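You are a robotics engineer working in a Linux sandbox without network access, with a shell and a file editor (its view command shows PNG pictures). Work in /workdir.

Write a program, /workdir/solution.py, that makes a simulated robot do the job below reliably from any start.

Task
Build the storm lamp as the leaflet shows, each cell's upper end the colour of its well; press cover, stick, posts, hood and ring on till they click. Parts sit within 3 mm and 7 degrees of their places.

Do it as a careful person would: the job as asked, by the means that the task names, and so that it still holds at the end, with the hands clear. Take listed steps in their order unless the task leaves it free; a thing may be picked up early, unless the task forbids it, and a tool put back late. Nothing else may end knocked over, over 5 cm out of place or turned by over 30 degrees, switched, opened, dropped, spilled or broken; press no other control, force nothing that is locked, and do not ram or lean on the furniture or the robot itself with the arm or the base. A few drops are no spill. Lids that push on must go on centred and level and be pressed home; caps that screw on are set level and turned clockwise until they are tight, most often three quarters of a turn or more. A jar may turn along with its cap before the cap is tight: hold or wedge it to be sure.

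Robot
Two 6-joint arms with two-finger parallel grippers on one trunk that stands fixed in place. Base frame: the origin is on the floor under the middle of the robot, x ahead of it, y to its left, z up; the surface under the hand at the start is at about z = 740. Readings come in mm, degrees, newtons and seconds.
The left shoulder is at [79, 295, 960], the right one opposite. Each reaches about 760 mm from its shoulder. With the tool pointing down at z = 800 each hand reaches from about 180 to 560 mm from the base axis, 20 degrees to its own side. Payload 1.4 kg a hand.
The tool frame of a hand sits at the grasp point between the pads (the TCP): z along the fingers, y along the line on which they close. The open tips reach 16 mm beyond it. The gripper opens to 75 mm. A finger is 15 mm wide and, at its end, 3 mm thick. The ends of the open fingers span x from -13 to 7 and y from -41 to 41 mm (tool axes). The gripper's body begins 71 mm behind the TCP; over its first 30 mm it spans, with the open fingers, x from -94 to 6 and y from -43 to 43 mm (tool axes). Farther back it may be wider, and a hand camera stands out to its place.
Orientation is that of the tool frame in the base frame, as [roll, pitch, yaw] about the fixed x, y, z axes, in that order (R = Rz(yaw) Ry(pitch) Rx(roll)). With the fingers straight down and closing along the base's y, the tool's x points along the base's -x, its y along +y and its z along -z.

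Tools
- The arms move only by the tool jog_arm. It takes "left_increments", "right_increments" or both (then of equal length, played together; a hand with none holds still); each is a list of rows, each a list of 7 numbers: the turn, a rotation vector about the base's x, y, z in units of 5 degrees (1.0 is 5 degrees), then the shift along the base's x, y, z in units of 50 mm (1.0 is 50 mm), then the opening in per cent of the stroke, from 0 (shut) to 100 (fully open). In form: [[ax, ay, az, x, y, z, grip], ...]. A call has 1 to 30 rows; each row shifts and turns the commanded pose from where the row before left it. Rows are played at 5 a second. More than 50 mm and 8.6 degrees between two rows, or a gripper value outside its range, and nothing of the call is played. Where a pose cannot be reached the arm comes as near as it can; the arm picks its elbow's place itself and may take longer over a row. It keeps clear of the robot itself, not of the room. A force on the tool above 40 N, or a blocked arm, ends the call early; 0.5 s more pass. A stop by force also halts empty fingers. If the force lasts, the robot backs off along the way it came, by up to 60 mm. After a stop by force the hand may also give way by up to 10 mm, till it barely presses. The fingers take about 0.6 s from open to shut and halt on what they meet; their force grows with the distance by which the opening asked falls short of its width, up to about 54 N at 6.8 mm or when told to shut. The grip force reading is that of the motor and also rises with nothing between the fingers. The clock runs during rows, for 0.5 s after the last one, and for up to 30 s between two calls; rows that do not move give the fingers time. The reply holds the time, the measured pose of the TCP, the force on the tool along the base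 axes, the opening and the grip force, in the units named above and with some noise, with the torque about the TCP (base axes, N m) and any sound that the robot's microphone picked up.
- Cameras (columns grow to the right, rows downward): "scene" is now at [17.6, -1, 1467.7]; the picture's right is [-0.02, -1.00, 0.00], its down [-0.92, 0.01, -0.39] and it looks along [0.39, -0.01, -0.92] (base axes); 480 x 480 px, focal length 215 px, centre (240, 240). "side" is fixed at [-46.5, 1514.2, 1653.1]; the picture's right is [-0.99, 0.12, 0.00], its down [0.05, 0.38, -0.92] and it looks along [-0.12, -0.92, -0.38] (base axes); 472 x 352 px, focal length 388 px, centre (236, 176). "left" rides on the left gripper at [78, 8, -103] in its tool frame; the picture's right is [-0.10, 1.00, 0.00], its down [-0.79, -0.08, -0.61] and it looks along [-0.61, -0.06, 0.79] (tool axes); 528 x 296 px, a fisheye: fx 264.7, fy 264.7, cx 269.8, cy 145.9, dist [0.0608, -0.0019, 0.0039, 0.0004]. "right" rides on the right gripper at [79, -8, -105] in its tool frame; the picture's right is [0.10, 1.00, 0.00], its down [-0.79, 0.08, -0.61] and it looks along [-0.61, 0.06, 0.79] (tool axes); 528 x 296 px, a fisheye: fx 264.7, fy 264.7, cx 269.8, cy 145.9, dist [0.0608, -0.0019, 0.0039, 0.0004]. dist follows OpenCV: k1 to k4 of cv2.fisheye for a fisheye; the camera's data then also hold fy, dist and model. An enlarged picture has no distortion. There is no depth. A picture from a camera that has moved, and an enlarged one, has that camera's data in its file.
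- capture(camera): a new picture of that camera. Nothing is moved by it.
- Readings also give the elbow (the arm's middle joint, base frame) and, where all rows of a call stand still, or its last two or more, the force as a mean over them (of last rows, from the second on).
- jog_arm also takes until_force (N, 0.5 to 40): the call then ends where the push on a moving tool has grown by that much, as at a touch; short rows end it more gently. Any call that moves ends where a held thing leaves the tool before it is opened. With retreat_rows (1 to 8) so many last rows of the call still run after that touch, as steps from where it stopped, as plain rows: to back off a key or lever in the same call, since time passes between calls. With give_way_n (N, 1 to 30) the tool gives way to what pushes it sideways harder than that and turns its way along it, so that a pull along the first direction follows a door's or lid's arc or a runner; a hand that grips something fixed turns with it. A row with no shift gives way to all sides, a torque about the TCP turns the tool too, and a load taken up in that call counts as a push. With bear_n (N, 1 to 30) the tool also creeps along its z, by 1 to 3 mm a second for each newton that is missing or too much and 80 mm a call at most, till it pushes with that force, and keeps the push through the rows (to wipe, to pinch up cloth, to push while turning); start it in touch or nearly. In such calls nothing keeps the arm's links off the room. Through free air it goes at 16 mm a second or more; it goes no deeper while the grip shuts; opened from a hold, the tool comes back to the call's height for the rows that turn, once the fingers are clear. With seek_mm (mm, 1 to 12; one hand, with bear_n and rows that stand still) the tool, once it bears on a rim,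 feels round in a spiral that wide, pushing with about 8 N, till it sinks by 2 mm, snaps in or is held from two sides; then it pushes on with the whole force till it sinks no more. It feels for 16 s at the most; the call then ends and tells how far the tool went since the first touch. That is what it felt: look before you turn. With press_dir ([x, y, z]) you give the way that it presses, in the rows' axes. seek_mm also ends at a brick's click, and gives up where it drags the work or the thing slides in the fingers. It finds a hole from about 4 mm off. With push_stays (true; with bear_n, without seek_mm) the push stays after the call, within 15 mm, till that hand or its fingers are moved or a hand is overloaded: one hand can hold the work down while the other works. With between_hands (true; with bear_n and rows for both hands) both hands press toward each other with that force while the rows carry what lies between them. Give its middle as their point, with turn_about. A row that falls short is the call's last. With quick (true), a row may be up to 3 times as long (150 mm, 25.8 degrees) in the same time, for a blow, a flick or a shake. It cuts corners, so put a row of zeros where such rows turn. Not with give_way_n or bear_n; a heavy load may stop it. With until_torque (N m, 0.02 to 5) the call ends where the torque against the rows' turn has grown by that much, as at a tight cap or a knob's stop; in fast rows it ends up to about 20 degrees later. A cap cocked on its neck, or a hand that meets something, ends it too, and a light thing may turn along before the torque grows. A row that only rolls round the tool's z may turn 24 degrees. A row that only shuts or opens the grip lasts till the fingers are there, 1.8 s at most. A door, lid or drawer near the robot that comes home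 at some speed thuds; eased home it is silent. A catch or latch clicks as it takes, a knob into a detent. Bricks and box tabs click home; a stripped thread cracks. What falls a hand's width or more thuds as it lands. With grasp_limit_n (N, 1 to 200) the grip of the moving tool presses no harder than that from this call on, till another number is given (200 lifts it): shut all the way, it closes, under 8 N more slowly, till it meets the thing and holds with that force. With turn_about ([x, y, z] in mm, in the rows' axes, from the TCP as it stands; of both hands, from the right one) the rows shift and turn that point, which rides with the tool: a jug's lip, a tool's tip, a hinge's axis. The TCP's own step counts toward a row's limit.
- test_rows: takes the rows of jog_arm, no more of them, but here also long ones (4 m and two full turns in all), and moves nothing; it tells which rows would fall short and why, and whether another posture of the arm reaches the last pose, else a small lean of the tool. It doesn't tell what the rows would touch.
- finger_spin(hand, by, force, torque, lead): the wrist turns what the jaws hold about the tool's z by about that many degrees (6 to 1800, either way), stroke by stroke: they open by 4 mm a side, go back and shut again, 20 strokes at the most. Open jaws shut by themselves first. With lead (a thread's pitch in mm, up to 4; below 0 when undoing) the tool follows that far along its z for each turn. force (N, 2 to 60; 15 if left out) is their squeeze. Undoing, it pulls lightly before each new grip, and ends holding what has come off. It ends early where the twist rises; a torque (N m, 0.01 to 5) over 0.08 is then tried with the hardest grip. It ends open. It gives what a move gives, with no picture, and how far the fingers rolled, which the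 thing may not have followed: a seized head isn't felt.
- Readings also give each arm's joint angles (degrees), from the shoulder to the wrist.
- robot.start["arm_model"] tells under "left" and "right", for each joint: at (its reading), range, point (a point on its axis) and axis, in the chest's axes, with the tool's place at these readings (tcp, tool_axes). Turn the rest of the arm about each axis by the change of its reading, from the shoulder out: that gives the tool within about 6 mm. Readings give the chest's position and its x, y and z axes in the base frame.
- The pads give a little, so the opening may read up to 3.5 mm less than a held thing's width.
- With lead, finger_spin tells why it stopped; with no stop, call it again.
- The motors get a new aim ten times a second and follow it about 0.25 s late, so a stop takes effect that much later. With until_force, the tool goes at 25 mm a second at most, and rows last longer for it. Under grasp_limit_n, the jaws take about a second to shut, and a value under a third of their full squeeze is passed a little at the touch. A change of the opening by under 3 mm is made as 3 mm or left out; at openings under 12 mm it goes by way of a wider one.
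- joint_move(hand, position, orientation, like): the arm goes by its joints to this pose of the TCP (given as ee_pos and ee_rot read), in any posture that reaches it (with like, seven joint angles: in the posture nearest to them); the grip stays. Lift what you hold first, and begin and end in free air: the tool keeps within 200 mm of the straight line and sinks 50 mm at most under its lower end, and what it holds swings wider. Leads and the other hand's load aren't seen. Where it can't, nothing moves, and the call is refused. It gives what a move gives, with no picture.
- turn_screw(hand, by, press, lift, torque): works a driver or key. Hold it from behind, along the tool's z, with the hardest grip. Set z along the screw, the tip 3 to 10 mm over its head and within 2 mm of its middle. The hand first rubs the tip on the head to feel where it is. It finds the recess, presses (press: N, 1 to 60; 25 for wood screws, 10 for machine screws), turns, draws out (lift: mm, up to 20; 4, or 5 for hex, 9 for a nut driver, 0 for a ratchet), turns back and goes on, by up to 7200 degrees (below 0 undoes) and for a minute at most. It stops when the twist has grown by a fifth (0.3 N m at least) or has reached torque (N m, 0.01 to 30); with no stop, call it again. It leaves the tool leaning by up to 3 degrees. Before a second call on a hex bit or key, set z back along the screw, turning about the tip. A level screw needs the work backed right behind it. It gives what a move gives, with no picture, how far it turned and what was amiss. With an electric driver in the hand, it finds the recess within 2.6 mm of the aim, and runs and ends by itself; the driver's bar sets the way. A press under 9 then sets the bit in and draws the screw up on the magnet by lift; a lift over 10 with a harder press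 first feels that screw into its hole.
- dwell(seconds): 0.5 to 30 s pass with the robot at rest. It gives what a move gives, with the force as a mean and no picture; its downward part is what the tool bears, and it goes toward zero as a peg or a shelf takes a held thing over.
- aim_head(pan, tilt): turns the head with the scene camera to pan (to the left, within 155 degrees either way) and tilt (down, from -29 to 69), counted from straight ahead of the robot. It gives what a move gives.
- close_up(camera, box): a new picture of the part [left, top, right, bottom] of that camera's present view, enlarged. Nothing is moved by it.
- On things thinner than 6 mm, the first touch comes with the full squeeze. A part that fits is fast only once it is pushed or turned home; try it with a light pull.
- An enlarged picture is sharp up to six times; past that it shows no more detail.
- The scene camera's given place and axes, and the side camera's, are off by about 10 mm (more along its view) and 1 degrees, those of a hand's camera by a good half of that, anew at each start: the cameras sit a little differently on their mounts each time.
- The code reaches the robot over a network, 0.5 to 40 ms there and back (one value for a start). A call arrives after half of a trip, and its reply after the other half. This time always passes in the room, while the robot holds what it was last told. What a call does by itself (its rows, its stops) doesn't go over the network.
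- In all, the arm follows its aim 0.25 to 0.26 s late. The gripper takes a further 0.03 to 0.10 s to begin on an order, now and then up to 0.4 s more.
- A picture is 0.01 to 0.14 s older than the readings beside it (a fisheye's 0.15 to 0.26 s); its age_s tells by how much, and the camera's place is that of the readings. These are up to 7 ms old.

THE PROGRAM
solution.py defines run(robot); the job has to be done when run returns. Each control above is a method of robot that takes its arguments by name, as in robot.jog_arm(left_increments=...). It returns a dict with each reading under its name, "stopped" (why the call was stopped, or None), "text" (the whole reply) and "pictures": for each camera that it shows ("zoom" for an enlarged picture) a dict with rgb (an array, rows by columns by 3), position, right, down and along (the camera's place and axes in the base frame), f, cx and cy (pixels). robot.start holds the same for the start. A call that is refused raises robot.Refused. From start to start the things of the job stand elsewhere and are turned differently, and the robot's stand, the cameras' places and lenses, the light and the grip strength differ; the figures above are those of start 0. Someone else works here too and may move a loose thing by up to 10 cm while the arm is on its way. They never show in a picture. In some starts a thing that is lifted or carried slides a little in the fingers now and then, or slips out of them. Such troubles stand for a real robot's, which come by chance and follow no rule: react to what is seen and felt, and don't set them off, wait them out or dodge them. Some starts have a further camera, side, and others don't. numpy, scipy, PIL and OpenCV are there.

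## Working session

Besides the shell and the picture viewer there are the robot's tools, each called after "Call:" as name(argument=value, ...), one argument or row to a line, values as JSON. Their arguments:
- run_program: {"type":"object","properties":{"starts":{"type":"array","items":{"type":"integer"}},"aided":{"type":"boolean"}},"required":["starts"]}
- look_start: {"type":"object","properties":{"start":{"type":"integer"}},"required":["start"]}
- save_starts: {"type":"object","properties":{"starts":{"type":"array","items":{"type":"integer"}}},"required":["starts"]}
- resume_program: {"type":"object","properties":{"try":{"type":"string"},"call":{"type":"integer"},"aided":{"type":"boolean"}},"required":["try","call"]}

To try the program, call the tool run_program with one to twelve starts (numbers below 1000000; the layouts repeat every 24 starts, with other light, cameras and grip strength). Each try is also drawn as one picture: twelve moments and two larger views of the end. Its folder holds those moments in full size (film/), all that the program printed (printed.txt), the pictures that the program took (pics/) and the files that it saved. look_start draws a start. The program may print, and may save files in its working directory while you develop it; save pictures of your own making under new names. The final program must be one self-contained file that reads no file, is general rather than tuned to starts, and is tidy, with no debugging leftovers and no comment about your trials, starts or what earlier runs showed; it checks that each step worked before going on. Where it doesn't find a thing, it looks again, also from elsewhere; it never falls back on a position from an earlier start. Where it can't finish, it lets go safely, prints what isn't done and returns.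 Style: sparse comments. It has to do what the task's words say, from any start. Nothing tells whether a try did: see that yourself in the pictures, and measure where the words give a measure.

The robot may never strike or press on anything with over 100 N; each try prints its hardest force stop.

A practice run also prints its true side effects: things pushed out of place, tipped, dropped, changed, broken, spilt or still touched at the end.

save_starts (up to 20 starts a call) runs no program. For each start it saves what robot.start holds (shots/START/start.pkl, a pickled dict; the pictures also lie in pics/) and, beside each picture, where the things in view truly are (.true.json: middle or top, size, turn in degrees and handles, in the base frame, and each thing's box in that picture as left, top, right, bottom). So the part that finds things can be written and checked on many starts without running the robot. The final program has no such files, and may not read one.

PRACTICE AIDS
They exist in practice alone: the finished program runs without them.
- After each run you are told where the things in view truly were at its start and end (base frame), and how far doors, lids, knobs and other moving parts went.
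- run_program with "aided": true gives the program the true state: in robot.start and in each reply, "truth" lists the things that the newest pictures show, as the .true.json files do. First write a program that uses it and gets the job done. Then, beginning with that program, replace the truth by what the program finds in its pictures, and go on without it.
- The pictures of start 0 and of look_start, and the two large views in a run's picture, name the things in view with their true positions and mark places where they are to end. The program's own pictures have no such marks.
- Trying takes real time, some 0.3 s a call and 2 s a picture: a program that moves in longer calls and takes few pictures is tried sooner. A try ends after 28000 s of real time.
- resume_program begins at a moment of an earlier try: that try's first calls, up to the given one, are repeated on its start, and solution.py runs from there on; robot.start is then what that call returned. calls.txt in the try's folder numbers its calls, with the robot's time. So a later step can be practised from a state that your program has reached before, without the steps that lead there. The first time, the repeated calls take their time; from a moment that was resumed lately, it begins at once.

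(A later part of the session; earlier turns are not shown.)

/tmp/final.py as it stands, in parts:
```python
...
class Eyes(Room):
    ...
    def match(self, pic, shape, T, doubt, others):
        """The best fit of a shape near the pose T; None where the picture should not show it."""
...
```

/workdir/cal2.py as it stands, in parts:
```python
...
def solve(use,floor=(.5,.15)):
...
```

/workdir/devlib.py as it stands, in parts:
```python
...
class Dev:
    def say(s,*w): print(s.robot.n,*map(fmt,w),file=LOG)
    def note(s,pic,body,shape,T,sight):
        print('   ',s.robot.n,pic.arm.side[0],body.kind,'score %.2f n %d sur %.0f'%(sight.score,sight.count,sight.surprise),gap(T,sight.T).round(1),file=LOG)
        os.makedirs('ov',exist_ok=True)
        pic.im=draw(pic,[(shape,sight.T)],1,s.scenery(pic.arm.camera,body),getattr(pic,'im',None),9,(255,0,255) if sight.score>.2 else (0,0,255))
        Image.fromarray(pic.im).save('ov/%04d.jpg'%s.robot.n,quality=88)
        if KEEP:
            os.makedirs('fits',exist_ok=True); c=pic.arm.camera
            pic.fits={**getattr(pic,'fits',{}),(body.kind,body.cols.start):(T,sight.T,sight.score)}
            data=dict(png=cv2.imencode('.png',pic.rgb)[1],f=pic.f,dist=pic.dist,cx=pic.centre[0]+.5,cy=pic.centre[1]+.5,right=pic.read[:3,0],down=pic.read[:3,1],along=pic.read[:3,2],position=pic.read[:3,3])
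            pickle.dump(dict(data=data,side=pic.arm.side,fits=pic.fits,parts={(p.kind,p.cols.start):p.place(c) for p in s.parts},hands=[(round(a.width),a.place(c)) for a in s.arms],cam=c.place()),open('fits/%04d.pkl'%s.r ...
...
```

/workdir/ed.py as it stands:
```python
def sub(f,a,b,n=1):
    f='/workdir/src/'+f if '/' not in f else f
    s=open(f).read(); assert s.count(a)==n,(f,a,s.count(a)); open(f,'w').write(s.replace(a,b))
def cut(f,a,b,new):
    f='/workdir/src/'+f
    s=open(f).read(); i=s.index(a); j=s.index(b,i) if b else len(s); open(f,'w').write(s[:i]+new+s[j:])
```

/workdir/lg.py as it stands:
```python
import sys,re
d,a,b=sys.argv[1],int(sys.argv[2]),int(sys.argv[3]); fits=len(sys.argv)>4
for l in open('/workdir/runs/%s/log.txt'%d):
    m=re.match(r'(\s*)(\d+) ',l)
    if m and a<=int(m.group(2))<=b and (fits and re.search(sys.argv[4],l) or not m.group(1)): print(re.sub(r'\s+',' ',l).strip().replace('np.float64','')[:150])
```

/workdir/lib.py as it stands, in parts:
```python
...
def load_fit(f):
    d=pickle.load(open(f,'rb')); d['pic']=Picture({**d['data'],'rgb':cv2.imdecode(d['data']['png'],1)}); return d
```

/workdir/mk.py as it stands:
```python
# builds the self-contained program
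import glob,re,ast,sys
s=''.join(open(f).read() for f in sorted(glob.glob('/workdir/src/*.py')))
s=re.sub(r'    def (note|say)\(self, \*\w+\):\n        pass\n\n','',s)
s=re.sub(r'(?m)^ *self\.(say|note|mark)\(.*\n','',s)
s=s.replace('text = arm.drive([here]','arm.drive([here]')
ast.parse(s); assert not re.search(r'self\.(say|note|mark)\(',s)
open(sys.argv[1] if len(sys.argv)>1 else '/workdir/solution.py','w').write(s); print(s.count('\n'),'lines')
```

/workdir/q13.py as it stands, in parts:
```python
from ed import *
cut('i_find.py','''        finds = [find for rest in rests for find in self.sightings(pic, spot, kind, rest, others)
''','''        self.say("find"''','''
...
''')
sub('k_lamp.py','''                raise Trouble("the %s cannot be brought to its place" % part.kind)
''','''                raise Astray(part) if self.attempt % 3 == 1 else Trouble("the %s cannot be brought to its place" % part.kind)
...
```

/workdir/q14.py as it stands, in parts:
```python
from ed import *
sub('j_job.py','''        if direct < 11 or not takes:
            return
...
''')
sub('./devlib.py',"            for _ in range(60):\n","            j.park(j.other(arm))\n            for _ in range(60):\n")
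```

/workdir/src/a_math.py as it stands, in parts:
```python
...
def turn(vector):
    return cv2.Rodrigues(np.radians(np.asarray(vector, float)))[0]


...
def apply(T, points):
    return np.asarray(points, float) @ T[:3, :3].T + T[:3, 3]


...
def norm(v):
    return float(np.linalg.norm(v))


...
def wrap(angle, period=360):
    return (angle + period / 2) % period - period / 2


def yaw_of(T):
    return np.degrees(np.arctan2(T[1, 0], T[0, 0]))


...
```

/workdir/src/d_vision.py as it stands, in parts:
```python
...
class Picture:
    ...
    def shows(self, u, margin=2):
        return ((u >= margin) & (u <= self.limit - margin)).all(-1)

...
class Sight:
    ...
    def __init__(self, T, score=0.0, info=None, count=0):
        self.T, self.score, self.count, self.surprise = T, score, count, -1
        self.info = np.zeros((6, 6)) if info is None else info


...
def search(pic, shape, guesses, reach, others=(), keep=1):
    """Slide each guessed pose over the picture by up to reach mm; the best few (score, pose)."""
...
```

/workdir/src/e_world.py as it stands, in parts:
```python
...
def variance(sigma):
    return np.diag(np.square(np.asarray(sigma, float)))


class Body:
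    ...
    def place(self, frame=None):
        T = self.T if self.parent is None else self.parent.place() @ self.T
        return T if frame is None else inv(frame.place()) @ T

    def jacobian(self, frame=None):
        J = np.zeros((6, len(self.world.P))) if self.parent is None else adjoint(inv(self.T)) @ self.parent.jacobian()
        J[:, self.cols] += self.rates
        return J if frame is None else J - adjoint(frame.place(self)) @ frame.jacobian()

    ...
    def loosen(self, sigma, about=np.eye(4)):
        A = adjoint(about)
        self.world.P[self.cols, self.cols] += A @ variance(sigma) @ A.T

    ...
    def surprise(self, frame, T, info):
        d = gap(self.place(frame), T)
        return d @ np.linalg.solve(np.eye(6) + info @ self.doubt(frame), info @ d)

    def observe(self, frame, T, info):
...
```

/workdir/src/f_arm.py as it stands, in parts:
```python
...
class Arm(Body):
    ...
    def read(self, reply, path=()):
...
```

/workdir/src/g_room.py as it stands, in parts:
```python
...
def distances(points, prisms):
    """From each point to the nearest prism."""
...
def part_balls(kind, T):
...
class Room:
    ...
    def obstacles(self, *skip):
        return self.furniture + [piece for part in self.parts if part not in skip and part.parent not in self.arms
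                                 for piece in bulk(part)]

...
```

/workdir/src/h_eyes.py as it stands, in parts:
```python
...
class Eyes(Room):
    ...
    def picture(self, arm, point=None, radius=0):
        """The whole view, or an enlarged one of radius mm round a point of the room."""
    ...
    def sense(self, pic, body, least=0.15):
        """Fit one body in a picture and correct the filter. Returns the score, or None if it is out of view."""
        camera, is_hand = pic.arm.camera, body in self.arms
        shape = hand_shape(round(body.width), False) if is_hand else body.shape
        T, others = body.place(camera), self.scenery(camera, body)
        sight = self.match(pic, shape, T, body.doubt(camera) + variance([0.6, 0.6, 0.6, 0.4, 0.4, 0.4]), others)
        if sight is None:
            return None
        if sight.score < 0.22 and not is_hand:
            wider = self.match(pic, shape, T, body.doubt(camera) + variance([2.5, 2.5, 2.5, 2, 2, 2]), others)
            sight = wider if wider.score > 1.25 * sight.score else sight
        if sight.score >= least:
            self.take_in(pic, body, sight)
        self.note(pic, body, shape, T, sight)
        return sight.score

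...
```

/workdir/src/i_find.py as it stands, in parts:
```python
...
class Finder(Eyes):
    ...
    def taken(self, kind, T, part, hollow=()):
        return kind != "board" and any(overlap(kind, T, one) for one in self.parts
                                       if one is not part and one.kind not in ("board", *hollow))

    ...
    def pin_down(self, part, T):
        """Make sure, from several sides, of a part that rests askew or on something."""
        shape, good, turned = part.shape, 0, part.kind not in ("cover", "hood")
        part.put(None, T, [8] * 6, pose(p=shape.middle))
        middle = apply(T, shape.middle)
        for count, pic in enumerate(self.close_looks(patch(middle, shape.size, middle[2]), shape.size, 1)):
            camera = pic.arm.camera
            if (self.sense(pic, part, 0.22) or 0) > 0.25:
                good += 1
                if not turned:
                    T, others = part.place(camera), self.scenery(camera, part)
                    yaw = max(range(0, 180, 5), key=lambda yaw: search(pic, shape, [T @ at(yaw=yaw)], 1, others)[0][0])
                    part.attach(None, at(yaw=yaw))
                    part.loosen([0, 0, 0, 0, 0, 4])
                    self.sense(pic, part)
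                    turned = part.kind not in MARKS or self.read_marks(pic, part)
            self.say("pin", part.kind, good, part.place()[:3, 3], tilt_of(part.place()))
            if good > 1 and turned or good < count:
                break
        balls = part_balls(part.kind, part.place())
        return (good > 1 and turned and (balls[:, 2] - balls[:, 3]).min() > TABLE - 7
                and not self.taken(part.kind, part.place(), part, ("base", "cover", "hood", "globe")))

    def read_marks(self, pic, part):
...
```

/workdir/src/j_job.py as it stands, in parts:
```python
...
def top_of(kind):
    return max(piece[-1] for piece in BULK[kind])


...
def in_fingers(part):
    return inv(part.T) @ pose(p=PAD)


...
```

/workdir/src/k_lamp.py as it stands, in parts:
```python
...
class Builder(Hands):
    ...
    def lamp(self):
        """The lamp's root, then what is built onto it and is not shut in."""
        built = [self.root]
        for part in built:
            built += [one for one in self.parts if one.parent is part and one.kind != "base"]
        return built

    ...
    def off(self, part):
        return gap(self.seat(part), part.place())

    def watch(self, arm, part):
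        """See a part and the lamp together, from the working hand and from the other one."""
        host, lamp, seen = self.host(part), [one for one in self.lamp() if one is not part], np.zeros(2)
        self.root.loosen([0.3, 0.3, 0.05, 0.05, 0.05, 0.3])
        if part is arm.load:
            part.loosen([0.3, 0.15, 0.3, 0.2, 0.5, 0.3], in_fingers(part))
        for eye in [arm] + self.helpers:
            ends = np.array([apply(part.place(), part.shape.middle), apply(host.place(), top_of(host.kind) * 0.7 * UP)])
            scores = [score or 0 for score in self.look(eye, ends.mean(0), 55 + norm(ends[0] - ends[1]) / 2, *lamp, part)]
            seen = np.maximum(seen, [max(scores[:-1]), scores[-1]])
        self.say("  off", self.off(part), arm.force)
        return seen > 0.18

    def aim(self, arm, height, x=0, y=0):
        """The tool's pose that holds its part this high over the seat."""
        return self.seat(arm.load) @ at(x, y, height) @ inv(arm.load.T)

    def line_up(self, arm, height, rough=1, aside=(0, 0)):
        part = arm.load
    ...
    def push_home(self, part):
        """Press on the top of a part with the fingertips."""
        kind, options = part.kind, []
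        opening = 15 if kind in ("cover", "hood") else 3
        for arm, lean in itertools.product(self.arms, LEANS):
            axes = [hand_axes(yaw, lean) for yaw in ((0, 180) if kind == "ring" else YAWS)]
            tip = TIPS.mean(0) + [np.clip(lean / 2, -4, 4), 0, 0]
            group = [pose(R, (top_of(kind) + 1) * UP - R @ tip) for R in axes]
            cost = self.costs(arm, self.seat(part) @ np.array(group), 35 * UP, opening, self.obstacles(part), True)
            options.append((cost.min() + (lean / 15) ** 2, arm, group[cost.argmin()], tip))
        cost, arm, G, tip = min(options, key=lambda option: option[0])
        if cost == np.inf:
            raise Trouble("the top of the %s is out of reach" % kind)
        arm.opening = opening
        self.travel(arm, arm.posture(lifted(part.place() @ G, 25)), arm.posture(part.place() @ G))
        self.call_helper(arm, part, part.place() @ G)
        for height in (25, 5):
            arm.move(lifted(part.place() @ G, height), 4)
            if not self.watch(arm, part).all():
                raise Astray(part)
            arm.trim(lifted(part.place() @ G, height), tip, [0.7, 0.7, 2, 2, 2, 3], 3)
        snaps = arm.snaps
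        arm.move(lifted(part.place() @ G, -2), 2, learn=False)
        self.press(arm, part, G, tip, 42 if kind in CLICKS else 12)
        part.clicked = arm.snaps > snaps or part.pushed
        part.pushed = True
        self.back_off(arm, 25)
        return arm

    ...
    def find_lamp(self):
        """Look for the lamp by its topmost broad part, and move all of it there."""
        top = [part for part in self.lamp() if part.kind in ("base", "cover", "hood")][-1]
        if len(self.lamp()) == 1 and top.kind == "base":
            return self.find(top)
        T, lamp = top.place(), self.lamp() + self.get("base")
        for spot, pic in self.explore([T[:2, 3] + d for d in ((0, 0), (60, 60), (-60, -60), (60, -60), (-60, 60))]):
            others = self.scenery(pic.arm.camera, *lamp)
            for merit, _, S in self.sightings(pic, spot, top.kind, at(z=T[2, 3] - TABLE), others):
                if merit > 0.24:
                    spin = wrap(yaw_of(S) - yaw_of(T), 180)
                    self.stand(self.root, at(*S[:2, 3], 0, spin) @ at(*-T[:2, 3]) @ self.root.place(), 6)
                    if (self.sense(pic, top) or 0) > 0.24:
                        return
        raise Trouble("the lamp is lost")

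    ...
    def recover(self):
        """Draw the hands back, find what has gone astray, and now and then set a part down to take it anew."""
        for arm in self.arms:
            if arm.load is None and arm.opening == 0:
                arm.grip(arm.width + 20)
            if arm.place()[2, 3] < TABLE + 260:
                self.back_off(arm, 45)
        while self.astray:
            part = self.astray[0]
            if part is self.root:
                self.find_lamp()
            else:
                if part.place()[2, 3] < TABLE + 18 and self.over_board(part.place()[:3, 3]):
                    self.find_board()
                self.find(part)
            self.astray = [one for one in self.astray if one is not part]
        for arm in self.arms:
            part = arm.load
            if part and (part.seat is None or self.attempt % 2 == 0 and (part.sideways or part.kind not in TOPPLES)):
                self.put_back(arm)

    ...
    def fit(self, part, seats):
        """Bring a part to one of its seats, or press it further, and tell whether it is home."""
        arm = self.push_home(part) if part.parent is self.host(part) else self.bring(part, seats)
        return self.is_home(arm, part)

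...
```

```bash
cd /workdir && python lg.py 036_start16 243 331 'score' | grep -v " view " | cut -c1-135 | head -120
```

```text
243 l red cell score 0.40 n 374 sur 2 [ 0.5 -0.4 1.6 -0.3 0.7 0.3]
243 INJECT shift base [-39.1 -89.9 0. ] 13.69
243 TROUBLE out of the left arm's reach
245 TROUBLE out of the left arm's reach
254 l red cell score 0.33 n 376 sur 0 [ 0.1 -0.1 -0.1 0.1 0. -0.1]
260 STOP left hand out of reach, approached as far as the arm can: row 1 (row 1: the arm can't take that pose from this
262 l red cell score 0.11 n 255 sur -1 [-21.6 -1.8 -3.9 -0.5 0.2 0.6]
262 TROUBLE the red cell is not where it should be
268 find red cell [ 371. -107.6] 0.19 0.35 [ 390.1 -121.5 768.5] 1.84
271 r red cell score 0.35 n 211 sur 0 [-1.8 2.9 1.2 1.6 -1.3 0. ]
271 pin red cell 1 [ 388.6 -118.7 769.6] 0.25
276 l red cell score 0.14 n 134 sur -1 [ 2.4 0.8 4.9 0.5 -0.4 0. ]
276 pin red cell 1 [ 388.6 -118.7 769.6] 0.25
281 r red cell score 0.32 n 195 sur 7 [ 4.1 0.4 4.3 0.1 0.1 -0.1]
281 pin red cell 2 [ 389.8 -119.6 772.2] 0.26
281 plan red cell 0.70 right 10.15
284 r hood score 0.44 n 187 sur 0 [ 0.6 0.4 0.2 -0.1 0.2 0. ]
285 r red cell score 0.27 n 363 sur 1 [-0.1 -0.8 0.5 -0.4 0.2 -0. ]
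288 r red cell score 0.29 n 366 sur 0 [-0.6 0.3 -0.2 -0. 0.2 -0. ]
290 r red cell score 0.28 n 368 sur 0 [-0.2 -0.3 0.2 -0. 0.2 -0. ]
292 width 24.30
294 r red cell score 0.41 n 379 sur 1 [ 0.2 -0. -0.6 -0.7 0.8 0.3]
299 r red cell score 0.44 n 379 sur 0 [ 0.3 0.1 -0.4 -0.1 -0. 0.1]
300 r base score 0.03 n 350 sur -1 [ 3.7 4.2 1.3 0.2 0.1 -0.2]
300 r black cell score 0.02 n 138 sur -1 [ 7.7 3.1 3.1 -1.4 1.7 0.3]
300 r black cell score 0.05 n 143 sur -1 [-2.2 10.3 0.7 -3.6 0.3 0.3]
300 r red cell score 0.50 n 190 sur 0 [ 0.4 0.2 -0.5 -0.1 0. 0. ]
301 l base score 0.08 n 756 sur -1 [ -8.8 9. -11.2 0.3 0.7 -0.5]
301 l black cell score 0.05 n 104 sur -1 [-3.6 -0.3 -2.1 0.3 0.2 -0.4]
301 l black cell score 0.20 n 198 sur 48 [ 5.9 10.3 -7.1 -1.5 0.6 0.1]
301 l red cell score 0.54 n 157 sur 101 [ 0.5 -10.6 9.1 1.6 -0.9 -0.2]
301 off [ -1.2 -11.7 53.6 1.2 -0.8 0.8] [ 1.5 0.5 -0.8]
306 r base score 0.03 n 390 sur -1 [-0.3 1. 0.3 0.1 -0.1 0.8]
306 r black cell score 0.02 n 136 sur -1 [12.8 5.8 7.7 -0.1 3. 0.9]
306 r black cell score 0.06 n 150 sur -1 [ 9.9 1.9 4.6 1.7 1.9 -0.3]
306 r red cell score 0.35 n 157 sur 38 [-1.9 9.2 -6.2 -0.6 -0.4 0.2]
307 l base score 0.08 n 725 sur -1 [-4.4 -0.7 -3.8 -0.5 1.3 0.7]
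307 l black cell score 0.05 n 117 sur -1 [-1.6 0.2 -1. 0.5 -2.2 -0.2]
307 l black cell score 0.21 n 179 sur 42 [ 0.3 8.2 2.3 -2.6 -0.1 0.2]
307 l red cell score 0.41 n 147 sur 39 [ 1.8 -9.7 5.1 -0. 0.4 -0.6]
307 off [ 0.3 -0.6 30.8 -0.4 -0.1 -0.3] [ 0.2 1.7 -0.8]
309 r base score 0.04 n 303 sur -1 [ -7.4 -13.7 -5.7 1.5 -1.4 0.8]
309 r black cell score 0.02 n 155 sur -1 [ 8.8 -5.7 7.7 1.1 3. 0.7]
309 r black cell score 0.06 n 156 sur -1 [10. 2. 5.5 1.8 3.1 -0.3]
309 r red cell score 0.36 n 164 sur 37 [-1.5 8.6 -5.9 -0.2 0.1 0.2]
310 l base score 0.08 n 701 sur -1 [-3.1 0.9 -1.1 -0.7 -0.7 -0.5]
310 l black cell score 0.55 n 29 sur 273 [ 2. 3.2 -10.5 2.1 -3.3 0.2]
310 l black cell score 0.25 n 170 sur 16 [ 1.3 5.5 2.5 -1.9 0.3 0.1]
310 l red cell score 0.41 n 146 sur 41 [ 2.3 -9.3 5.3 0.3 0.1 -0.6]
310 off [ 0.9 -1.3 30.6 -0.2 -0. -1. ] [ 0.5 -0.1 -0.7]
313 r base score 0.04 n 412 sur -1 [-3.2 4.5 1.1 -0. -0. 0.1]
313 r black cell score 0.02 n 134 sur -1 [ -3.5 -11.9 1.4 4.3 -3.5 -0.1]
313 r black cell score 0.06 n 145 sur -1 [-3.9 -3. -1.5 -0.2 0.1 0.2]
313 r red cell score 0.37 n 168 sur 37 [-2. 8.4 -5.7 -0.1 -0.1 0.2]
314 l base score 0.09 n 703 sur -1 [-0.9 -2.3 -5.4 -0.4 3. 1.3]
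314 l black cell score 0.57 n 30 sur 0 [ 0.6 0.8 -0.1 0.9 -0.8 0.1]
314 l black cell score 0.24 n 167 sur 7 [ 0.4 2.4 1.3 -1.3 0.3 0.2]
314 l red cell score 0.43 n 146 sur 37 [ 2.5 -9.1 4.6 0.3 0.3 -0.6]
314 off [-0. -1.2 30.8 0.1 0.3 -1. ] [-1. -0.2 -1.5]
317 r base score 0.04 n 483 sur -1 [-2.2 9.5 3.2 -1.7 0.4 -4. ]
317 r black cell score 0.01 n 129 sur -1 [ 0.1 2.1 0.2 -0.1 0.1 0.1]
317 r black cell score 0.06 n 144 sur -1 [-2.7 -3. -1.1 -0. 0.1 0.1]
317 r red cell score 0.38 n 184 sur 34 [-2.1 8.4 -5.2 -0.1 0.1 0.1]
318 l base score 0.08 n 696 sur -1 [-1.7 -0.6 -1.7 -0.8 -0.7 -0.7]
318 l black cell score 0.60 n 25 sur 1 [ 0.4 0.5 -0. 0.4 -0.8 0.1]
318 l black cell score 0.24 n 165 sur 5 [ 0.6 2.1 1.2 -1.1 0.2 0.1]
318 l red cell score 0.48 n 145 sur 37 [ 3. -8.1 5.1 0.5 0.1 -0.5]
318 off [ 0.6 0.3 32.6 0.5 0.3 -1.3] [ 1.1 0.5 -1.1]
323 r base score 0.03 n 453 sur -1 [-0.8 1.2 0.3 -0.1 -0.3 0.1]
323 r black cell score 0.02 n 135 sur -1 [ 6.6 10.5 1.5 -2.1 2.5 0.3]
323 r black cell score 0.07 n 185 sur -1 [-3.6 18.1 1. -4.1 0.4 0.5]
323 r red cell score 0.41 n 133 sur 29 [-0.2 7.9 -5.1 0.7 -3.1 0.1]
324 l base score 0.08 n 683 sur -1 [-1.3 -1.3 -3. 0.1 -0.5 -2.1]
324 l black cell score 0.53 n 18 sur 2 [-0.6 0.4 -0.5 -0.1 -0.1 -0.2]
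324 l black cell score 0.23 n 171 sur 4 [ 0.6 1.7 0.9 -1. 0.2 0. ]
324 l red cell score 0.29 n 110 sur 19 [-1.3 0.5 5.2 -0.2 2.2 0. ]
324 off [ 0. 8. 20.6 0.9 -1.6 0.2] [ 0.6 -0.1 -1.3]
326 r base score 0.02 n 608 sur -1 [1.2 5.1 2.2 0.3 0.1 1.3]
326 r black cell score 0.05 n 172 sur -1 [12.1 0.9 7.9 -1.9 4.7 0.4]
326 r black cell score 0.07 n 200 sur -1 [ 6.4 -5.1 8.8 0.6 3. -0.4]
326 r red cell score 0.38 n 119 sur 5 [ 3. 0.8 -2.7 0.2 -1.7 0. ]
327 l base score 0.08 n 796 sur -1 [ 0.1 -2.5 -2.9 -0.9 -0.7 -0.5]
327 l black cell score 0.46 n 16 sur 3 [-0.2 0.6 -0.7 -0.1 -0.3 -0.1]
327 l black cell score 0.23 n 186 sur 3 [ 1. 3. 1. -0.7 -0.1 -0. ]
327 l red cell score 0.38 n 52 sur 7 [ 0.3 0.2 2.4 0.4 0.2 -0. ]
327 off [ 1.8 -0.1 0.8 0.4 -0.9 0.7] [-0.4 0.9 1.1]
330 r base score 0.02 n 479 sur -1 [ 4.1 5.4 1.9 0.4 -0.1 1.3]
330 r black cell score 0.02 n 151 sur -1 [ 6.2 14.3 2.3 -2.9 1.6 0.6]
330 r black cell score 0.07 n 186 sur -1 [ 9.2 -5.9 5.3 1.6 4.6 -0.7]
330 r red cell score 0.41 n 145 sur 5 [ 2.2 1.1 -7.1 0.4 0.2 0.1]
331 l base score 0.07 n 823 sur -1 [-2.9 -1.8 -2.2 -0.9 0.1 -2.3]
331 l black cell score 0.43 n 21 sur 2 [-0.5 0.4 -0.4 -0.1 -0.3 -0.3]
331 l black cell score 0.24 n 187 sur 2 [ 0.5 2.9 1. -0.5 -0.2 0.2]
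331 l red cell score 0.31 n 141 sur 22 [-1.6 -4.7 3.4 0.5 -0.1 -0.3]
331 off [ 0.4 -3.7 -0.3 1.2 -0.4 0.7] [ 2.2 0.7 -0.2]
331 left at [ 0.2 -4.2 -0.3 1.2 -0.4 0.7] False
331 plan red cell 1.65 right 20.59
```

```bash
cd /workdir && cat > sc.py <<'EOF'
import sys,re,glob,collections,numpy as np
S=collections.defaultdict(list)
for f in glob.glob('runs/%s/log.txt'%sys.argv[1]):
    for l in open(f):
        m=re.match(r'\s+(\d+) ([lr]) ([a-z ]+) score ([\d.]+) n (\d+) sur (-?\d+)',l)
        if m: S[m.group(3)].append((float(m.group(4)),int(m.group(5))))
for k,v in S.items():
    v=np.array(v); print('%-11s n=%5d score pct1,5,25,50,90'%(k,len(v)),np.percentile(v[:,0],[1,5,25,50,90]).round(2),'count',np.percentile(v[:,1],[1,5,25,50]).round())
EOF
python sc.py '035*'
```

```text
hand        n=   99 score pct1,5,25,50,90 [0.21 0.24 0.3  0.35 0.57] count [ 26.  29. 112. 145.]
black cell  n= 1456 score pct1,5,25,50,90 [0.26 0.3  0.35 0.4  0.51] count [ 27.  49.  96. 135.]
base        n=  945 score pct1,5,25,50,90 [0.29 0.34 0.4  0.44 0.53] count [ 55. 144. 424. 576.]
ring        n=  377 score pct1,5,25,50,90 [0.17 0.2  0.32 0.39 0.54] count [ 53.  63. 121. 247.]
red cell    n=  775 score pct1,5,25,50,90 [0.25 0.29 0.37 0.4  0.48] count [ 21.  48.  99. 127.]
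hood        n=  412 score pct1,5,25,50,90 [0.35 0.37 0.42 0.46 0.53] count [181. 255. 410. 532.]
cover       n= 1376 score pct1,5,25,50,90 [0.27 0.3  0.35 0.4  0.45] count [ 21.  53. 321. 478.]
stick       n=  644 score pct1,5,25,50,90 [0.14 0.22 0.4  0.47 0.56] count [ 17.  21.  66. 145.]
reflector   n=  395 score pct1,5,25,50,90 [0.2  0.26 0.33 0.37 0.46] count [ 10.  20.  62. 164.]
globe       n=  838 score pct1,5,25,50,90 [0.3  0.36 0.44 0.53 0.72] count [ 18.  27. 121. 192.]
post        n= 1134 score pct1,5,25,50,90 [0.26 0.32 0.37 0.42 0.54] count [14. 16. 39. 68.]
```

```bash
cd /workdir && python lg.py 036_start12 330 760 | grep -v " view \| off " | cut -c1-135; echo; python lg.py 036_start12 514 560 'base|cover' | grep -v " view " | cut -c1-135 | head -50
```

```text
336 TROUBLE the base is not where it should be
382 left at [-0. 0.1 -0.3 -0.2 0.1 0.1] False
382 ===== s2 t=125
382 plan red cell 2.00 left 30.03
394 width 24.30
432 left at [-0.2 0.2 -0.8 -1.5 1.9 -0.7] False
432 ===== s3 t=133
432 plan red cell 0.97 right 9.99
447 width 24.30
490 left at [ 0.2 -0.6 1.3 0.2 0.5 -0.1] False
490 ===== s4 t=144
490 plan cover 0.53 right 10.07
502 width 23.10
504 INJECT shift base [-50.1 50.4 0. ] -26.58
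514 TROUBLE the base is not where it should be
550 stuck at 2.50
573 stuck at 2.50
587 stuck at 2.50
607 stuck at 2.50
621 stuck at 2.50
641 stuck at 2.50
645 TROUBLE the cover does not go in
660 plan cover 1.57 right 9.99
672 width 22.80
700 stuck at 2.50
716 stuck at 2.50
739 stuck at 2.50

514 l base score 0.06 n 302 sur -1 [ 3.7 3.7 5.1 -2. 2.6 -0.3]
514 l cover score 0.40 n 546 sur 2 [-1.9 -0.8 1.1 0.2 -0. 0.5]
514 off [-1.1 -1.3 44.6 -0. -0.2 0.2] [-0.7 -0.2 -1.2]
514 TROUBLE the base is not where it should be
522 l base score 0.37 n 286 sur 2 [ 0.9 0.6 -0.1 0.3 0.4 -4.7]
528 r cover score 0.39 n 896 sur 0 [-0.1 0.1 -0.2 0. -0. -0.1]
529 r base score 0.32 n 282 sur 1 [ 0.6 0.4 1.4 0.4 0.1 -0.5]
529 r cover score 0.38 n 933 sur 0 [-0.1 0.1 -0.1 -0. 0. 0. ]
530 l base score 0.40 n 361 sur 2 [ 0.1 -2.5 0.7 -0.3 -0.3 0.1]
530 l cover score 0.39 n 515 sur 1 [-0.5 -0.5 -0.1 -0.1 0.3 0.2]
530 off [ 0.5 -0.8 45. -0.1 0. 0.5] [-2.8 -2.7 -3.5]
532 r base score 0.31 n 159 sur 2 [-0.3 0.1 1.5 0.4 0.3 -0.3]
532 r cover score 0.39 n 1069 sur 0 [ 0.1 -0.1 0.1 0. -0.1 -0. ]
533 l base score 0.36 n 209 sur 2 [ 0. -1.7 0.8 -0.4 -0. -0. ]
533 l cover score 0.39 n 670 sur 2 [-0.5 -0.9 0.6 -0. 0.3 0.2]
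533 off [ 0.1 -1.2 10.2 -0.3 -0.3 0.1] [ 0.4 0.2 -0.7]
537 r base score 0.33 n 178 sur 1 [-0. 0. 0.9 0.5 0.3 -0. ]
537 r cover score 0.38 n 1069 sur 0 [ 0.2 -0.1 0.2 -0. -0.1 -0.1]
538 l base score 0.33 n 231 sur 1 [ 0. -1.2 0.5 -0.2 -0.1 0.4]
538 l cover score 0.38 n 669 sur 1 [-0.4 -0.5 0.3 0. 0.3 0.3]
538 off [ 0. -0.1 10.5 -0.1 -0.3 0.4] [ 1.4 0.7 -1.6]
541 r base score 0.33 n 181 sur 1 [-0.3 -0. 0.6 0.4 0.2 -0. ]
541 r cover score 0.38 n 1067 sur 0 [ 0.2 -0.1 0.3 0. -0.1 -0.1]
542 l base score 0.33 n 231 sur 1 [ 0.1 -0.8 0.4 -0.2 -0.1 0.3]
542 l cover score 0.38 n 669 sur 1 [-0.1 -0.4 0.4 0. 0.2 0.2]
542 off [-0. 0. 10.6 -0.1 -0.3 0.5] [4.7 2.9 0.1]
545 r base score 0.32 n 188 sur 1 [0.3 0.1 0.4 0.4 0.2 0.1]
545 r cover score 0.38 n 1069 sur 0 [ 0.2 -0.1 0.2 -0. -0.1 -0.1]
546 l base score 0.33 n 230 sur 1 [-0.2 -0.8 0.3 -0.3 -0.1 0. ]
546 l cover score 0.39 n 654 sur 1 [-0.4 -0.3 0.2 0. 0.2 0.1]
546 off [-0.3 -0. 10.8 -0.2 -0.2 0.3] [ 2.2 1.1 -1.3]
549 r base score 0.31 n 158 sur 1 [0.5 0.1 0.2 0.3 0.3 0.1]
549 r cover score 0.38 n 1090 sur 0 [ 0.3 -0.2 0.3 -0.1 -0.2 0. ]
550 l base score 0.34 n 192 sur 1 [-0.4 -0.6 0.4 -0.2 -0.1 -0.2]
550 l cover score 0.39 n 673 sur 3 [-0.1 -0.4 1.1 0. 0.2 0.1]
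550 off [ 0.9 -0.2 7.7 -0.3 -0.5 0.1] [4.7 3. 2.6]
550 stuck at 2.50
553 r base score 0.31 n 153 sur 1 [-0.6 -0.8 1.1 0.2 0.3 0.1]
553 r cover score 0.38 n 1080 sur 0 [ 0.2 -0.1 -0.2 -0.1 -0.3 -0. ]
554 l base score 0.34 n 198 sur 1 [ 0.2 -0.3 0.2 -0.4 -0.1 0.2]
554 l cover score 0.39 n 671 sur 2 [-0.3 0.2 0.1 0. 0.3 0.1]
554 off [ 0.8 -0.2 8.1 -0.8 -0.4 0. ] [-1.4 -0.3 -0.4]
556 r base score 0.29 n 293 sur 1 [ 0.4 -0.2 0.7 0.2 0.2 0.3]
556 r cover score 0.38 n 1043 sur 0 [ 0.1 -0. 0. -0. -0.1 -0. ]
557 l base score 0.33 n 311 sur 1 [-0. -0.3 0. -0.3 -0.1 -0.3]
557 l cover score 0.38 n 647 sur 16 [ 0.9 0.1 -1.5 0.1 0. -0. ]
557 off [-2.1 2. 13.5 -0.1 -0.1 -0.3] [5.7 3.6 0.4]
```

```bash
cd /workdir && python lg.py 036_start14 640 930 | grep -v " view \| off " | cut -c1-135; echo; python lg.py 036_start15 255 620 | grep -v " view \| off " | cut -c1-135; echo;  python lg.py 036_start16 940 1130 | grep -v " view \| off " | cut -c1-135
```

```text
641 find globe [ 622. -171.5] 0.27 0.35 [ 640.7 -124.9 735.1] 40.52
644 pin globe 1 [ 639.9 -129.7 742.3] 40.64
650 pin globe 1 [ 639.6 -128.7 743.3] 40.52
656 pin globe 2 [ 636.9 -127.6 742.7] 41.34
659 inspect globe [(0.24), (0.24)] globe
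662 inspect globe [(0.24), (0.24)] globe
665 inspect globe [(0.15), (0.12)] globe
668 inspect globe [(0.12), (0.11)] globe
671 find globe [ 550. -120.] 0.15 0.29 [ 628.3 -184. 808.7] 18.27
674 pin globe 0 [ 628.3 -184. 808.7] 18.27
679 pin globe 0 [ 628.3 -184. 808.7] 18.27
682 find globe [ 550. -280.] 0.53
685 inspect globe [(0.57)] globe
685 plan globe 1.44 right 29.87
698 width 57.10
729 left at [-0.5 0.7 -0.5 0. 0.1 0.1] False
729 ===== s8 t=208
729 plan post 5.64 right 39.96
744 width 8.50
746 INJECT shift cover [-15. 82.6 0. ] 12.44
784 press 6 [-7.4 -0.4 -2.1 0.1 1.3 -0.4] [1.4 1. 3.5]
785 press 12 [-7.1 -0.6 -3.2 0.1 1.3 -0.4] [ 0.3 0.2 10.6]
786 press 18 [-7.2 0.7 -5.1 0.2 1.3 -0.3] [ 3. 0.6 18.5]
791 TRUTH guard post [512.0, 55.0, 745.0] 90
814 TROUBLE the post is not where it should be
820 find post [481.4 -28. ] 0.22 0.26 [478.7 14.9 808.6] 57.26
825 find post [550. 40.] 0.26 0.41 [515.6 58.3 740.4] 35.23
828 pin post 1 [527.5 59.2 747.3] 38.76
833 pin post 2 [532.8 52.8 736.8] 39.72
833 plan post 10.92 right 58.64
837 TROUBLE the post is not where it should be
843 find post [505.9 68.7] 0.13 0.44 [491.1 62.8 784. ] 22.48
846 pin post 1 [482.7 59.9 783.5] 19.32
851 pin post 1 [482.7 59.9 783.5] 19.32
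856 pin post 1 [482.7 59.9 783.5] 19.32
859 find post [550. 40.] 0.18 0.32 [575.5 50.6 798.9] 80.23
862 pin post 1 [593.7 43.9 788.8] 83.32
867 pin post 2 [582. 51. 779.1] 84.19
867 relay post inf 10.17 [ 441.2 -260.3 745. ]
873 TROUBLE the post is not where it should be
877 find post [574.7 99.2] 0.33 0.44 [518.4 51.5 738. ] 30.29
880 pin post 1 [519.9 54.2 737.2] 26.63
885 pin post 1 [519.9 54.2 737.2] 26.63
890 pin post 1 [519.9 54.2 737.2] 26.63
893 inspect post [(0.26), (0.24)] post
898 inspect post [(0.23), (0.23)] post
903 inspect post [(0.33), (0.32)] post
903 plan post inf None None
903 TROUBLE the post cannot be brought to its place
904 plan post inf None None
904 TROUBLE the post is not where it should be
908 find post [630.5 88.7] 0.37 0.36 [650.8 118.6 707.1] 42.95
911 inspect post [(0.25), (0.24)] post
917 inspect post [] None
922 inspect post [(0.36), (0.34)] post
922 plan post inf None None
922 TROUBLE the post cannot be brought to its place
923 plan post inf None None
923 TROUBLE the post cannot be brought to its place
924 plan post inf None None
924 TROUBLE the post is not where it should be

260 TROUBLE the base is not where it should be
313 stuck at 20.70
349 stuck at 20.70
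385 stuck at 20.70
421 stuck at 20.70
457 stuck at 20.70
493 stuck at 20.70
497 TROUBLE the red cell does not go in
514 plan red cell 0.54 right 0.02
527 width 24.30
573 stuck at 20.70
606 TROUBLE out of the right arm's reach
607 TROUBLE out of the right arm's reach

944 press 6 [ 0.5 -0.3 1. 0. 0. -0.2] [-0.2 0.4 4.8]
945 press 12 [-0.6 0.2 -0.6 0.1 0.2 -0.2] [ 1.4 0.4 10.6] heard: snap
952 left at [ 0.1 0. -0.1 0.1 0.1 -0.2] True
952 ===== s9 t=306
952 plan post 2.09 right 20.02
958 TROUBLE the post is not where it should be
964 find board [352.9 29.8] 0.49
967 inspect board [(0.57)] board
970 find post [398.9 100.5] 0.49
973 inspect post [(0.46)] post
973 plan post 2.41 right 20.12
989 width 8.50
1024 press 6 [ 0. -0.2 1.4 -0.1 0.1 0. ] [2.6 1.6 5.4]
1025 press 12 [-1.2 0.5 0.1 0. 0.3 0. ] [ 1. 0.8 10. ]
1026 press 18 [-2.3 0.8 -2.1 -0. 0.5 0.1] [ 1.1 0.8 15.7] heard: snap
1033 left at [ 0. -0.1 -0. -0. -0. 0. ] True
1033 ===== s10 t=316
1033 INJECT shift hood [-76.9 -24.6 0. ] -1.87
1033 plan hood 0.35 right 10.07
1037 TROUBLE the hood is not where it should be
1042 find hood [ 356.5 -290.5] 0.45
1045 inspect hood [(0.42)] hood
1045 plan hood 1.68 right 20.01
1054 width 37.00
1074 press 6 [ 0. 0.6 1.1 0.4 -0.3 -0. ] [ 0.7 -0.1 2.8]
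1075 press 12 [ 1.5 1.6 -0.1 0.6 -0.4 0.1] [0.6 0.2 8.9]
1076 press 18 [ 1.7 2. -1.3 0.7 -0.4 0.1] [ 0.7 0.3 16.9]
1077 press 24 [ 0.9 4.1 -4.8 1. -0.3 0.1] [ 0.6 0.4 22. ] heard: snap
1084 left at [-0. -0.2 -0.1 -0.1 -0.1 -0.1] True
1084 ===== s11 t=324
1084 plan ring 0.43 left 0.00
1099 width 18.20
1101 plan pass 4.25 right 10.00 [274.6 127.1 933.8]
1119 width 42.40
1121 INJECT shift cover [25. 80. 0.] 18.43
1121 TROUBLE out of the right arm's reach
1123 TROUBLE out of the right arm's reach
1123 TROUBLE out of the right arm's reach
1123 TROUBLE out of the right arm's reach
1123 TROUBLE out of the right arm's reach
1123 TROUBLE out of the right arm's reach
1123 TROUBLE out of the right arm's reach
1123 TROUBLE out of the right arm's reach
```

```bash
cd /workdir && cat > sc2.py <<'EOF'
import sys,re,glob,collections,numpy as np
H={0:'base',1:'base',2:'base',3:'base',4:'base',11:'hood'}
S=collections.defaultdict(list); odd=[]
for f in sorted(glob.glob('runs/035*/log.txt')+glob.glob('runs/029*/log.txt')):
    st=-1; fits=[]
    for l in open(f):
        m=re.match(r'(\d+) ===== s(\d+)',l)
        if m: st=int(m.group(2))
        m=re.match(r'\s+(\d+) ([lr]) ([a-z ]+) score ([\d.]+) n (\d+) sur (-?\d+)',l)
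        if m:
            fits.append((int(m.group(1)),m.group(3),float(m.group(4)),int(m.group(5)),int(m.group(6))))
            if fits[-1][4]>20: odd.append(fits[-1][1:])
        m=re.match(r'(\d+)   off',l)
        if m:
            n=int(m.group(1)); v=[(s,c) for k,kind,s,c,_ in fits if k>=n-1 and kind==H.get(st,'cover')]
            S[st].append((max([s for s,c in v],default=0),max([s*min(1,c/60) for s,c in v],default=0)))
for k,v in S.items(): v=np.array(v); print(k,len(v),np.sort(v[:,0])[:6].round(2),np.sort(v[:,1])[:6].round(2))
print(len(odd)); print([o for o in odd if o[1]*min(1,o[2]/50)<=.24])
EOF
python sc2.py; python - <<'EOF'
import sys; sys.path.insert(0,'/workdir')
from devlib import *
for f in sorted(glob.glob('/workdir/runs/036_start12/ck_s[2-5]*')): j=pickle.load(open(f,'rb')); print(f[-14:],yaw_of(j.root.place()))
d=[load_fit('/workdir/runs/036_start12/fits/%04d.pkl'%n) for n in (522,)]
for x in d: print([(k,round(yaw_of(x['cam']@T))) for k,T in x['parts'].items() if k[0]=='base'])
EOF
```

```text
0 143 [0.4  0.4  0.41 0.41 0.41 0.41] [0.4  0.4  0.41 0.41 0.41 0.41]
1 126 [0.38 0.38 0.38 0.38 0.38 0.39] [0.38 0.38 0.38 0.38 0.38 0.39]
2 151 [0.39 0.4  0.41 0.41 0.41 0.42] [0.39 0.4  0.41 0.41 0.41 0.42]
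3 152 [0.38 0.39 0.39 0.4  0.4  0.4 ] [0.38 0.39 0.39 0.4  0.4  0.4 ]
4 153 [0.27 0.29 0.3  0.3  0.3  0.31] [0.27 0.29 0.3  0.3  0.3  0.31]
5 166 [0.35 0.36 0.36 0.36 0.36 0.36] [0.35 0.36 0.36 0.36 0.36 0.36]
6 131 [0.33 0.33 0.33 0.33 0.34 0.34] [0.33 0.33 0.33 0.33 0.34 0.34]
7 127 [0.33 0.33 0.33 0.33 0.33 0.33] [0.33 0.33 0.33 0.33 0.33 0.33]
8 140 [0.   0.   0.   0.   0.31 0.32] [0.   0.   0.   0.   0.13 0.24]
9 174 [0.3  0.33 0.33 0.33 0.34 0.34] [0.28 0.28 0.28 0.28 0.29 0.3 ]
10 130 [0.32 0.32 0.33 0.33 0.33 0.33] [0.32 0.32 0.33 0.33 0.33 0.33]
11 134 [0.43 0.43 0.43 0.44 0.44 0.44] [0.43 0.43 0.43 0.44 0.44 0.44]
30
[('post', 0.35, 24, 27), ('ring', 0.24, 238, 40), ('reflector', 0.29, 40, 69), ('red cell', 0.22, 81, 33), ('stick', 0.16, 50, 124)]
/ck_s2_382.pkl -60.02710427413924
/ck_s3_432.pkl -59.65803734100741
/ck_s4_490.pkl -59.25742532097813
[(('base', 108), -149)]
```

```bash
cd /workdir && python lg.py 036_start14 746 765 'score' | grep -v " view " | cut -c1-100 | head -42; grep -l "" runs/035*/log.txt runs/029*/log.txt | while read f; do python - $f <<'EOF'
import sys,re
L=open(sys.argv[1]).read().split('\n'); st=-1
for i,l in enumerate(L):
    m=re.match(r'(\d+) ===== s(\d+)',l)
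    if m: st=int(m.group(2))
    m=re.match(r'(\d+)   off',l)
    if m and st==8:
        n=int(m.group(1)); fit=[x for x in L[max(0,i-14):i] if re.match(r'\s+(%d|%d) '%(n,n-1),x)]
        if not any('cover' in x for x in fit): print(sys.argv[1],n,[' '.join(x.split()[1:7]) for x in fit])
EOF
done
```

```text
746 r post score 0.40 n 203 sur 0 [ 0.8 0.2 0.2 0.4 -1. 0.1]
746 INJECT shift cover [-15. 82.6 0. ] 12.44
755 r post score 0.32 n 205 sur 0 [-1.6 -1.9 -0.2 -1.4 1.3 0.6]
756 r cover score 0.07 n 285 sur -1 [ -4.4 -14.1 0.4 2.1 -1.8 -2.4]
756 r globe score 0.10 n 215 sur -1 [-9.9 4.4 -5.7 4. -4.9 -0. ]
756 r post score 0.33 n 148 sur 1 [ 1.5 1. -0.1 0.3 -0.4 -0. ]
757 l cover score 0.11 n 292 sur -1 [ 1.2 6.9 5.8 -5.5 0.8 0.8]
757 l globe score 0.30 n 178 sur 23 [-0.8 -1. 8. -0.9 -0.3 0.1]
757 l post score 0.45 n 65 sur 3 [ 3.1 0.6 -0.6 0. -0.3 0.2]
757 off [ 3.5 -0.2 31.4 -1.5 0.3 0.8] [4.1 2.1 2.3]
762 r cover score 0.02 n 355 sur -1 [-2.6 -5.2 1.8 -0.2 0.1 -0.3]
762 r reflector score 0.02 n 20 sur -1 [ 0.4 -1.1 -0.1 -0. -0. -0.1]
762 r globe score 0.11 n 228 sur -1 [-3.9 8.1 -5.7 0.1 0.1 0.3]
762 r post score 0.20 n 159 sur 0 [ 0.1 0.3 0.2 0.2 -0.1 -0. ]
763 l cover score 0.05 n 449 sur -1 [ 0.7 1.1 0.9 -0. 0.1 1. ]
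763 l globe score 0.29 n 200 sur 10 [-1.7 0.3 -0. -0.1 0. -0.1]
763 l post score 0.50 n 85 sur 1 [ 0.3 -1.4 0.1 0. -0.3 -0. ]
763 off [ 1.3 -1.8 12.9 -0.1 -0.2 -0.2] [-3.4 -0.2 -1.6]
runs/035_start59/log.txt 537 ['l post score 0.45 n 106', 'l globe score 0.62 n 171', 'l stick score 0.46 n 112', 'l post score 0.44 n 71']
runs/035_start59/log.txt 549 ['l globe score 0.57 n 251', 'l stick score 0.47 n 137', 'l post score 0.41 n 52']
runs/035_start59/log.txt 553 ['l globe score 0.60 n 248', 'l stick score 0.48 n 138', 'l post score 0.42 n 54']
runs/035_start59/log.txt 566 ['l globe score 0.63 n 170', 'l stick score 0.46 n 87', 'l post score 0.34 n 60']
```

```bash
cd /workdir && cat > /tmp/e1.py <<'EOF'
import sys; sys.path.insert(0,'/workdir')
from ed import *
cut('k_lamp.py','    def watch(self','    def aim(self',
'''    def watch(self, arm, part):
        """See the lamp and a part together, from the working hand and from the other one; whether each shows."""
        host, hosts, others, own = self.host(part), [], [0], [0]
        self.root.loosen([0.3, 0.3, 0.05, 0.05, 0.05, 0.3])
        if part is arm.load:
            part.loosen([0.3, 0.15, 0.3, 0.2, 0.5, 0.3], in_fingers(part))
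        for eye in [arm] + self.helpers:
            ends = np.array([part.middle(), apply(host.place(), top_of(host.kind) * 0.7 * UP)])
            pic = self.picture(eye, ends.mean(0), 55 + norm(ends[0] - ends[1]) / 2)
            score = self.sense(pic, host)
            hosts += [score] * (score is not None)
            if score is None or score > 0.15:
                others += [self.sense(pic, one) or 0 for one in self.lamp() if one not in (host, part)]
            own.append(self.sense(pic, part) or 0)
        self.say("  off", self.off(part), arm.force)
        return max(hosts or others) > 0.2, max(own) > 0.18

''')
sub('k_lamp.py','if not self.watch(arm, part).all():','if not all(self.watch(arm, part)):',2)
sub('e_world.py','''    def jacobian(self''','''    def middle(self):
        return apply(self.place(), self.shape.middle)

    def jacobian(self''')
sub('j_job.py','apply(part.place(), part.shape.middle)','part.middle()',3)
sub('i_find.py','apply(part.place(), part.shape.middle)','part.middle()')
cut('h_eyes.py','        if sight.score >= least:','    def note(',
'''        believed = sight.score < least or self.take_in(pic, body, sight)
        self.note(pic, body, shape, T, sight)
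        return sight.score * believed

    def take_in(self, pic, body, sight):
        """Correct the filter by a fit. In an unexpected place only a clear fit is believed: the part has moved."""
        camera, line = pic.arm.camera, inv(sight.T)[:3, 3]
        error = variance([0.15, 0.15, 0.15, 0.2, 0.2, 0.2]) * (9 if body in self.arms else 1)
        error[:3, :3] += np.outer(line, line) * 0.007 ** 2
        info = np.linalg.solve(np.eye(6) + sight.info @ error, sight.info)
        self.mind(body, camera, sight, info)
        if body.surprise(camera, sight.T, info) > 20 and body not in self.arms:
            if sight.score * min(1, sight.count / 45) < 0.22:
                return False
            level = body.level()
            moved = np.abs(gap(body.place(camera) @ level, sight.T @ level))
            body.loosen(moved * (1 if body.parent else [1, 1, 0, 0, 0, 1]), level)
        body.observe(camera, sight.T, info / max(1, body.surprise(camera, sight.T, info) / 20))
        return True

    def mind(self, *args):
        pass

''')
sub('d_vision.py','self.T, self.score, self.count, self.surprise = T, score, count, -1','self.T, self.score, self.count = T, score, count')
sub('./devlib.py','''    def note(s,pic''','''    def mind(s,body,camera,sight,info): sight.surprise=body.surprise(camera,sight.T,info)
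    def note(s,pic''')
sub('./devlib.py','sight.count,sight.surprise)',"sight.count,getattr(sight,'surprise',-1))")
sub('./mk.py','note|say','note|say|mind'); sub('./mk.py','say|note|mark','say|note|mark|mind',2)
sub('k_lamp.py','spin = wrap(yaw_of(S) - yaw_of(T), 180)','spin = wrap(yaw_of(S) - yaw_of(T), 90 if top.kind == "base" else 180)')
sub('k_lamp.py','''            if part and (part.seat is None or self.attempt % 2 == 0 and (part.sideways or part.kind not in TOPPLES)):
''','''            if part and (part.seat is None or self.attempt % (4 if part.kind in TOPPLES and not part.sideways else 2) == 0):
''')
sub('i_find.py','''        balls = part_balls(part.kind, part.place())
        return (good > 1 and turned and (balls[:, 2] - balls[:, 3]).min() > TABLE - 7
                and not self.taken(part.kind, part.place(), part, ("base", "cover", "hood", "globe")))
''','''        hollow = "base", "cover", "hood", "globe"
        return good > 1 and turned and self.can_rest(part) and not self.taken(part.kind, part.place(), part, hollow)

    def can_rest(self, part):
        """Whether a part lies over the table, and is borne on all sides of its middle."""
        balls = part_balls(part.kind, part.place())
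        room = distances(balls[:, :3], self.obstacles(part)) - balls[:, 3]
        borne = (balls[room < 9, :2] - part.middle()[:2]) @ np.array([turn([0, 0, a])[0, :2] for a in range(0, 360, 30)]).T
        return (balls[:, 2] - balls[:, 3]).min() > TABLE - 7 and borne.max(0, initial=-99).min() > -10
''')
EOF
python /tmp/e1.py; cat > t13.py <<'EOF'
from devlib import *
import re
# replay: true rest poses of dropped parts, as pinned down earlier
for run in sorted(glob.glob('runs/03[346]_*')):
    for l in open(run+'/log.txt'):
        if 'RESULT' in l and 'found' in l:
            m=re.search(r'tilt (\d+)',l)
            if 8<int(m.group(1))<80 or re.search(r'\[.* (7[6-9]\d|8\d\d)\.\] tilt (8|9|10)\d',l): print(run[5:],l.strip()[:150])
EOF
python t13.py
```

```text
033_start16 458 RESULT stick found 8 calls est [428.  92. 767.] tilt 90 true ([437.0, 90.0, 766.0], 90) | again: no place for the stick
033_start19 316 RESULT hood found 13 calls est [ 470. -139.  776.] tilt 26 true ([479.0, -127.0, 775.0], 25) | ok (0)
033_start19 541 RESULT globe found 201 calls est [695. 292. 768.] tilt 90 true ([-1.0, -291.0, 28.0], 90) | again: no grasp
033_start4 245 RESULT black cell found 16 calls est [233. 100. 769.] tilt 64 true ([226.0, 89.0, 770.0], 180) | ok (0)
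033_start4 358 RESULT post found 31 calls est [376. 164. 798.] tilt 9 true ([361.0, 170.0, 798.0], 0) | ok (0)
033_start4 460 RESULT globe found 36 calls est [ 551. -358.  769.] tilt 89 true ([413.0, -326.0, 784.0], 0) | again: no grasp
033_start8 387 RESULT ring found 17 calls est [409.  25. 740.] tilt 74 true ([418.0, 12.0, 748.0], 101) | again: no grasp
033_start8 432 RESULT post found 9 calls est [408.  70. 763.] tilt 90 true ([404.0, 72.0, 763.0], 90) | ok (0)
034_start12 224 RESULT red cell found 7 calls est [402. 149. 771.] tilt 90 true ([394.0, 152.0, 771.0], 90) | again: no place for the red cell
034_start12 290 RESULT red cell found 14 calls est [413. -52. 790.] tilt 42 true ([406.0, -54.0, 791.0], 42) | ok (0)
034_start12 650 RESULT globe found 20 calls est [ 554. -215.  769.] tilt 89 true ([458.0, -116.0, 798.0], 46) | ok (1)
034_start16 309 RESULT black cell found 12 calls est [ 366. -126.  787.] tilt 90 true ([367.0, -130.0, 787.0], 90) | ok (0)
034_start16 927 RESULT globe found 7 calls est [ 326. -166.  769.] tilt 90 true ([455.0, -431.0, 784.0], 0) | ok (1)
034_start18 243 RESULT red cell found 12 calls est [270. 120. 768.] tilt 62 true ([215.0, 120.0, 770.0], 180) | ok (0)
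034_start18 680 RESULT post found 70 calls est [445.  42. 774.] tilt 63 true ([350.0, 120.0, 798.0], 0) | again: the post is not where it should be
034_start18 820 RESULT globe found 29 calls est [ 418. -285.  769.] tilt 90 true ([424.0, -331.0, 784.0], 0) | ok (0)
034_start19 517 RESULT reflector found 10 calls est [ 415. -210.  756.] tilt 9 true ([425.0, -200.0, 757.0], 9) | ok (0)
034_start19 695 RESULT ring found 12 calls est [363.  73. 763.] tilt 92 true ([361.0, 81.0, 762.0], 92) | ok (0)
034_start22 389 RESULT red cell found 14 calls est [411.   9. 787.] tilt 89 true ([406.0, 11.0, 787.0], 90) | ok (0)
034_start22 607 RESULT reflector found 45 calls est [315. -47. 769.] tilt 99 true ([314.0, -46.0, 764.0], 98) | again: the reflector is not where it should be
034_start22 774 RESULT ring found 12 calls est [452. 142. 757.] tilt 61 true ([448.0, 142.0, 760.0], 61) | again: the ring is not where it should be
034_start8 352 RESULT red cell found 7 calls est [353. 146. 771.] tilt 90 true ([348.0, 147.0, 771.0], 89) | ok (0)
```

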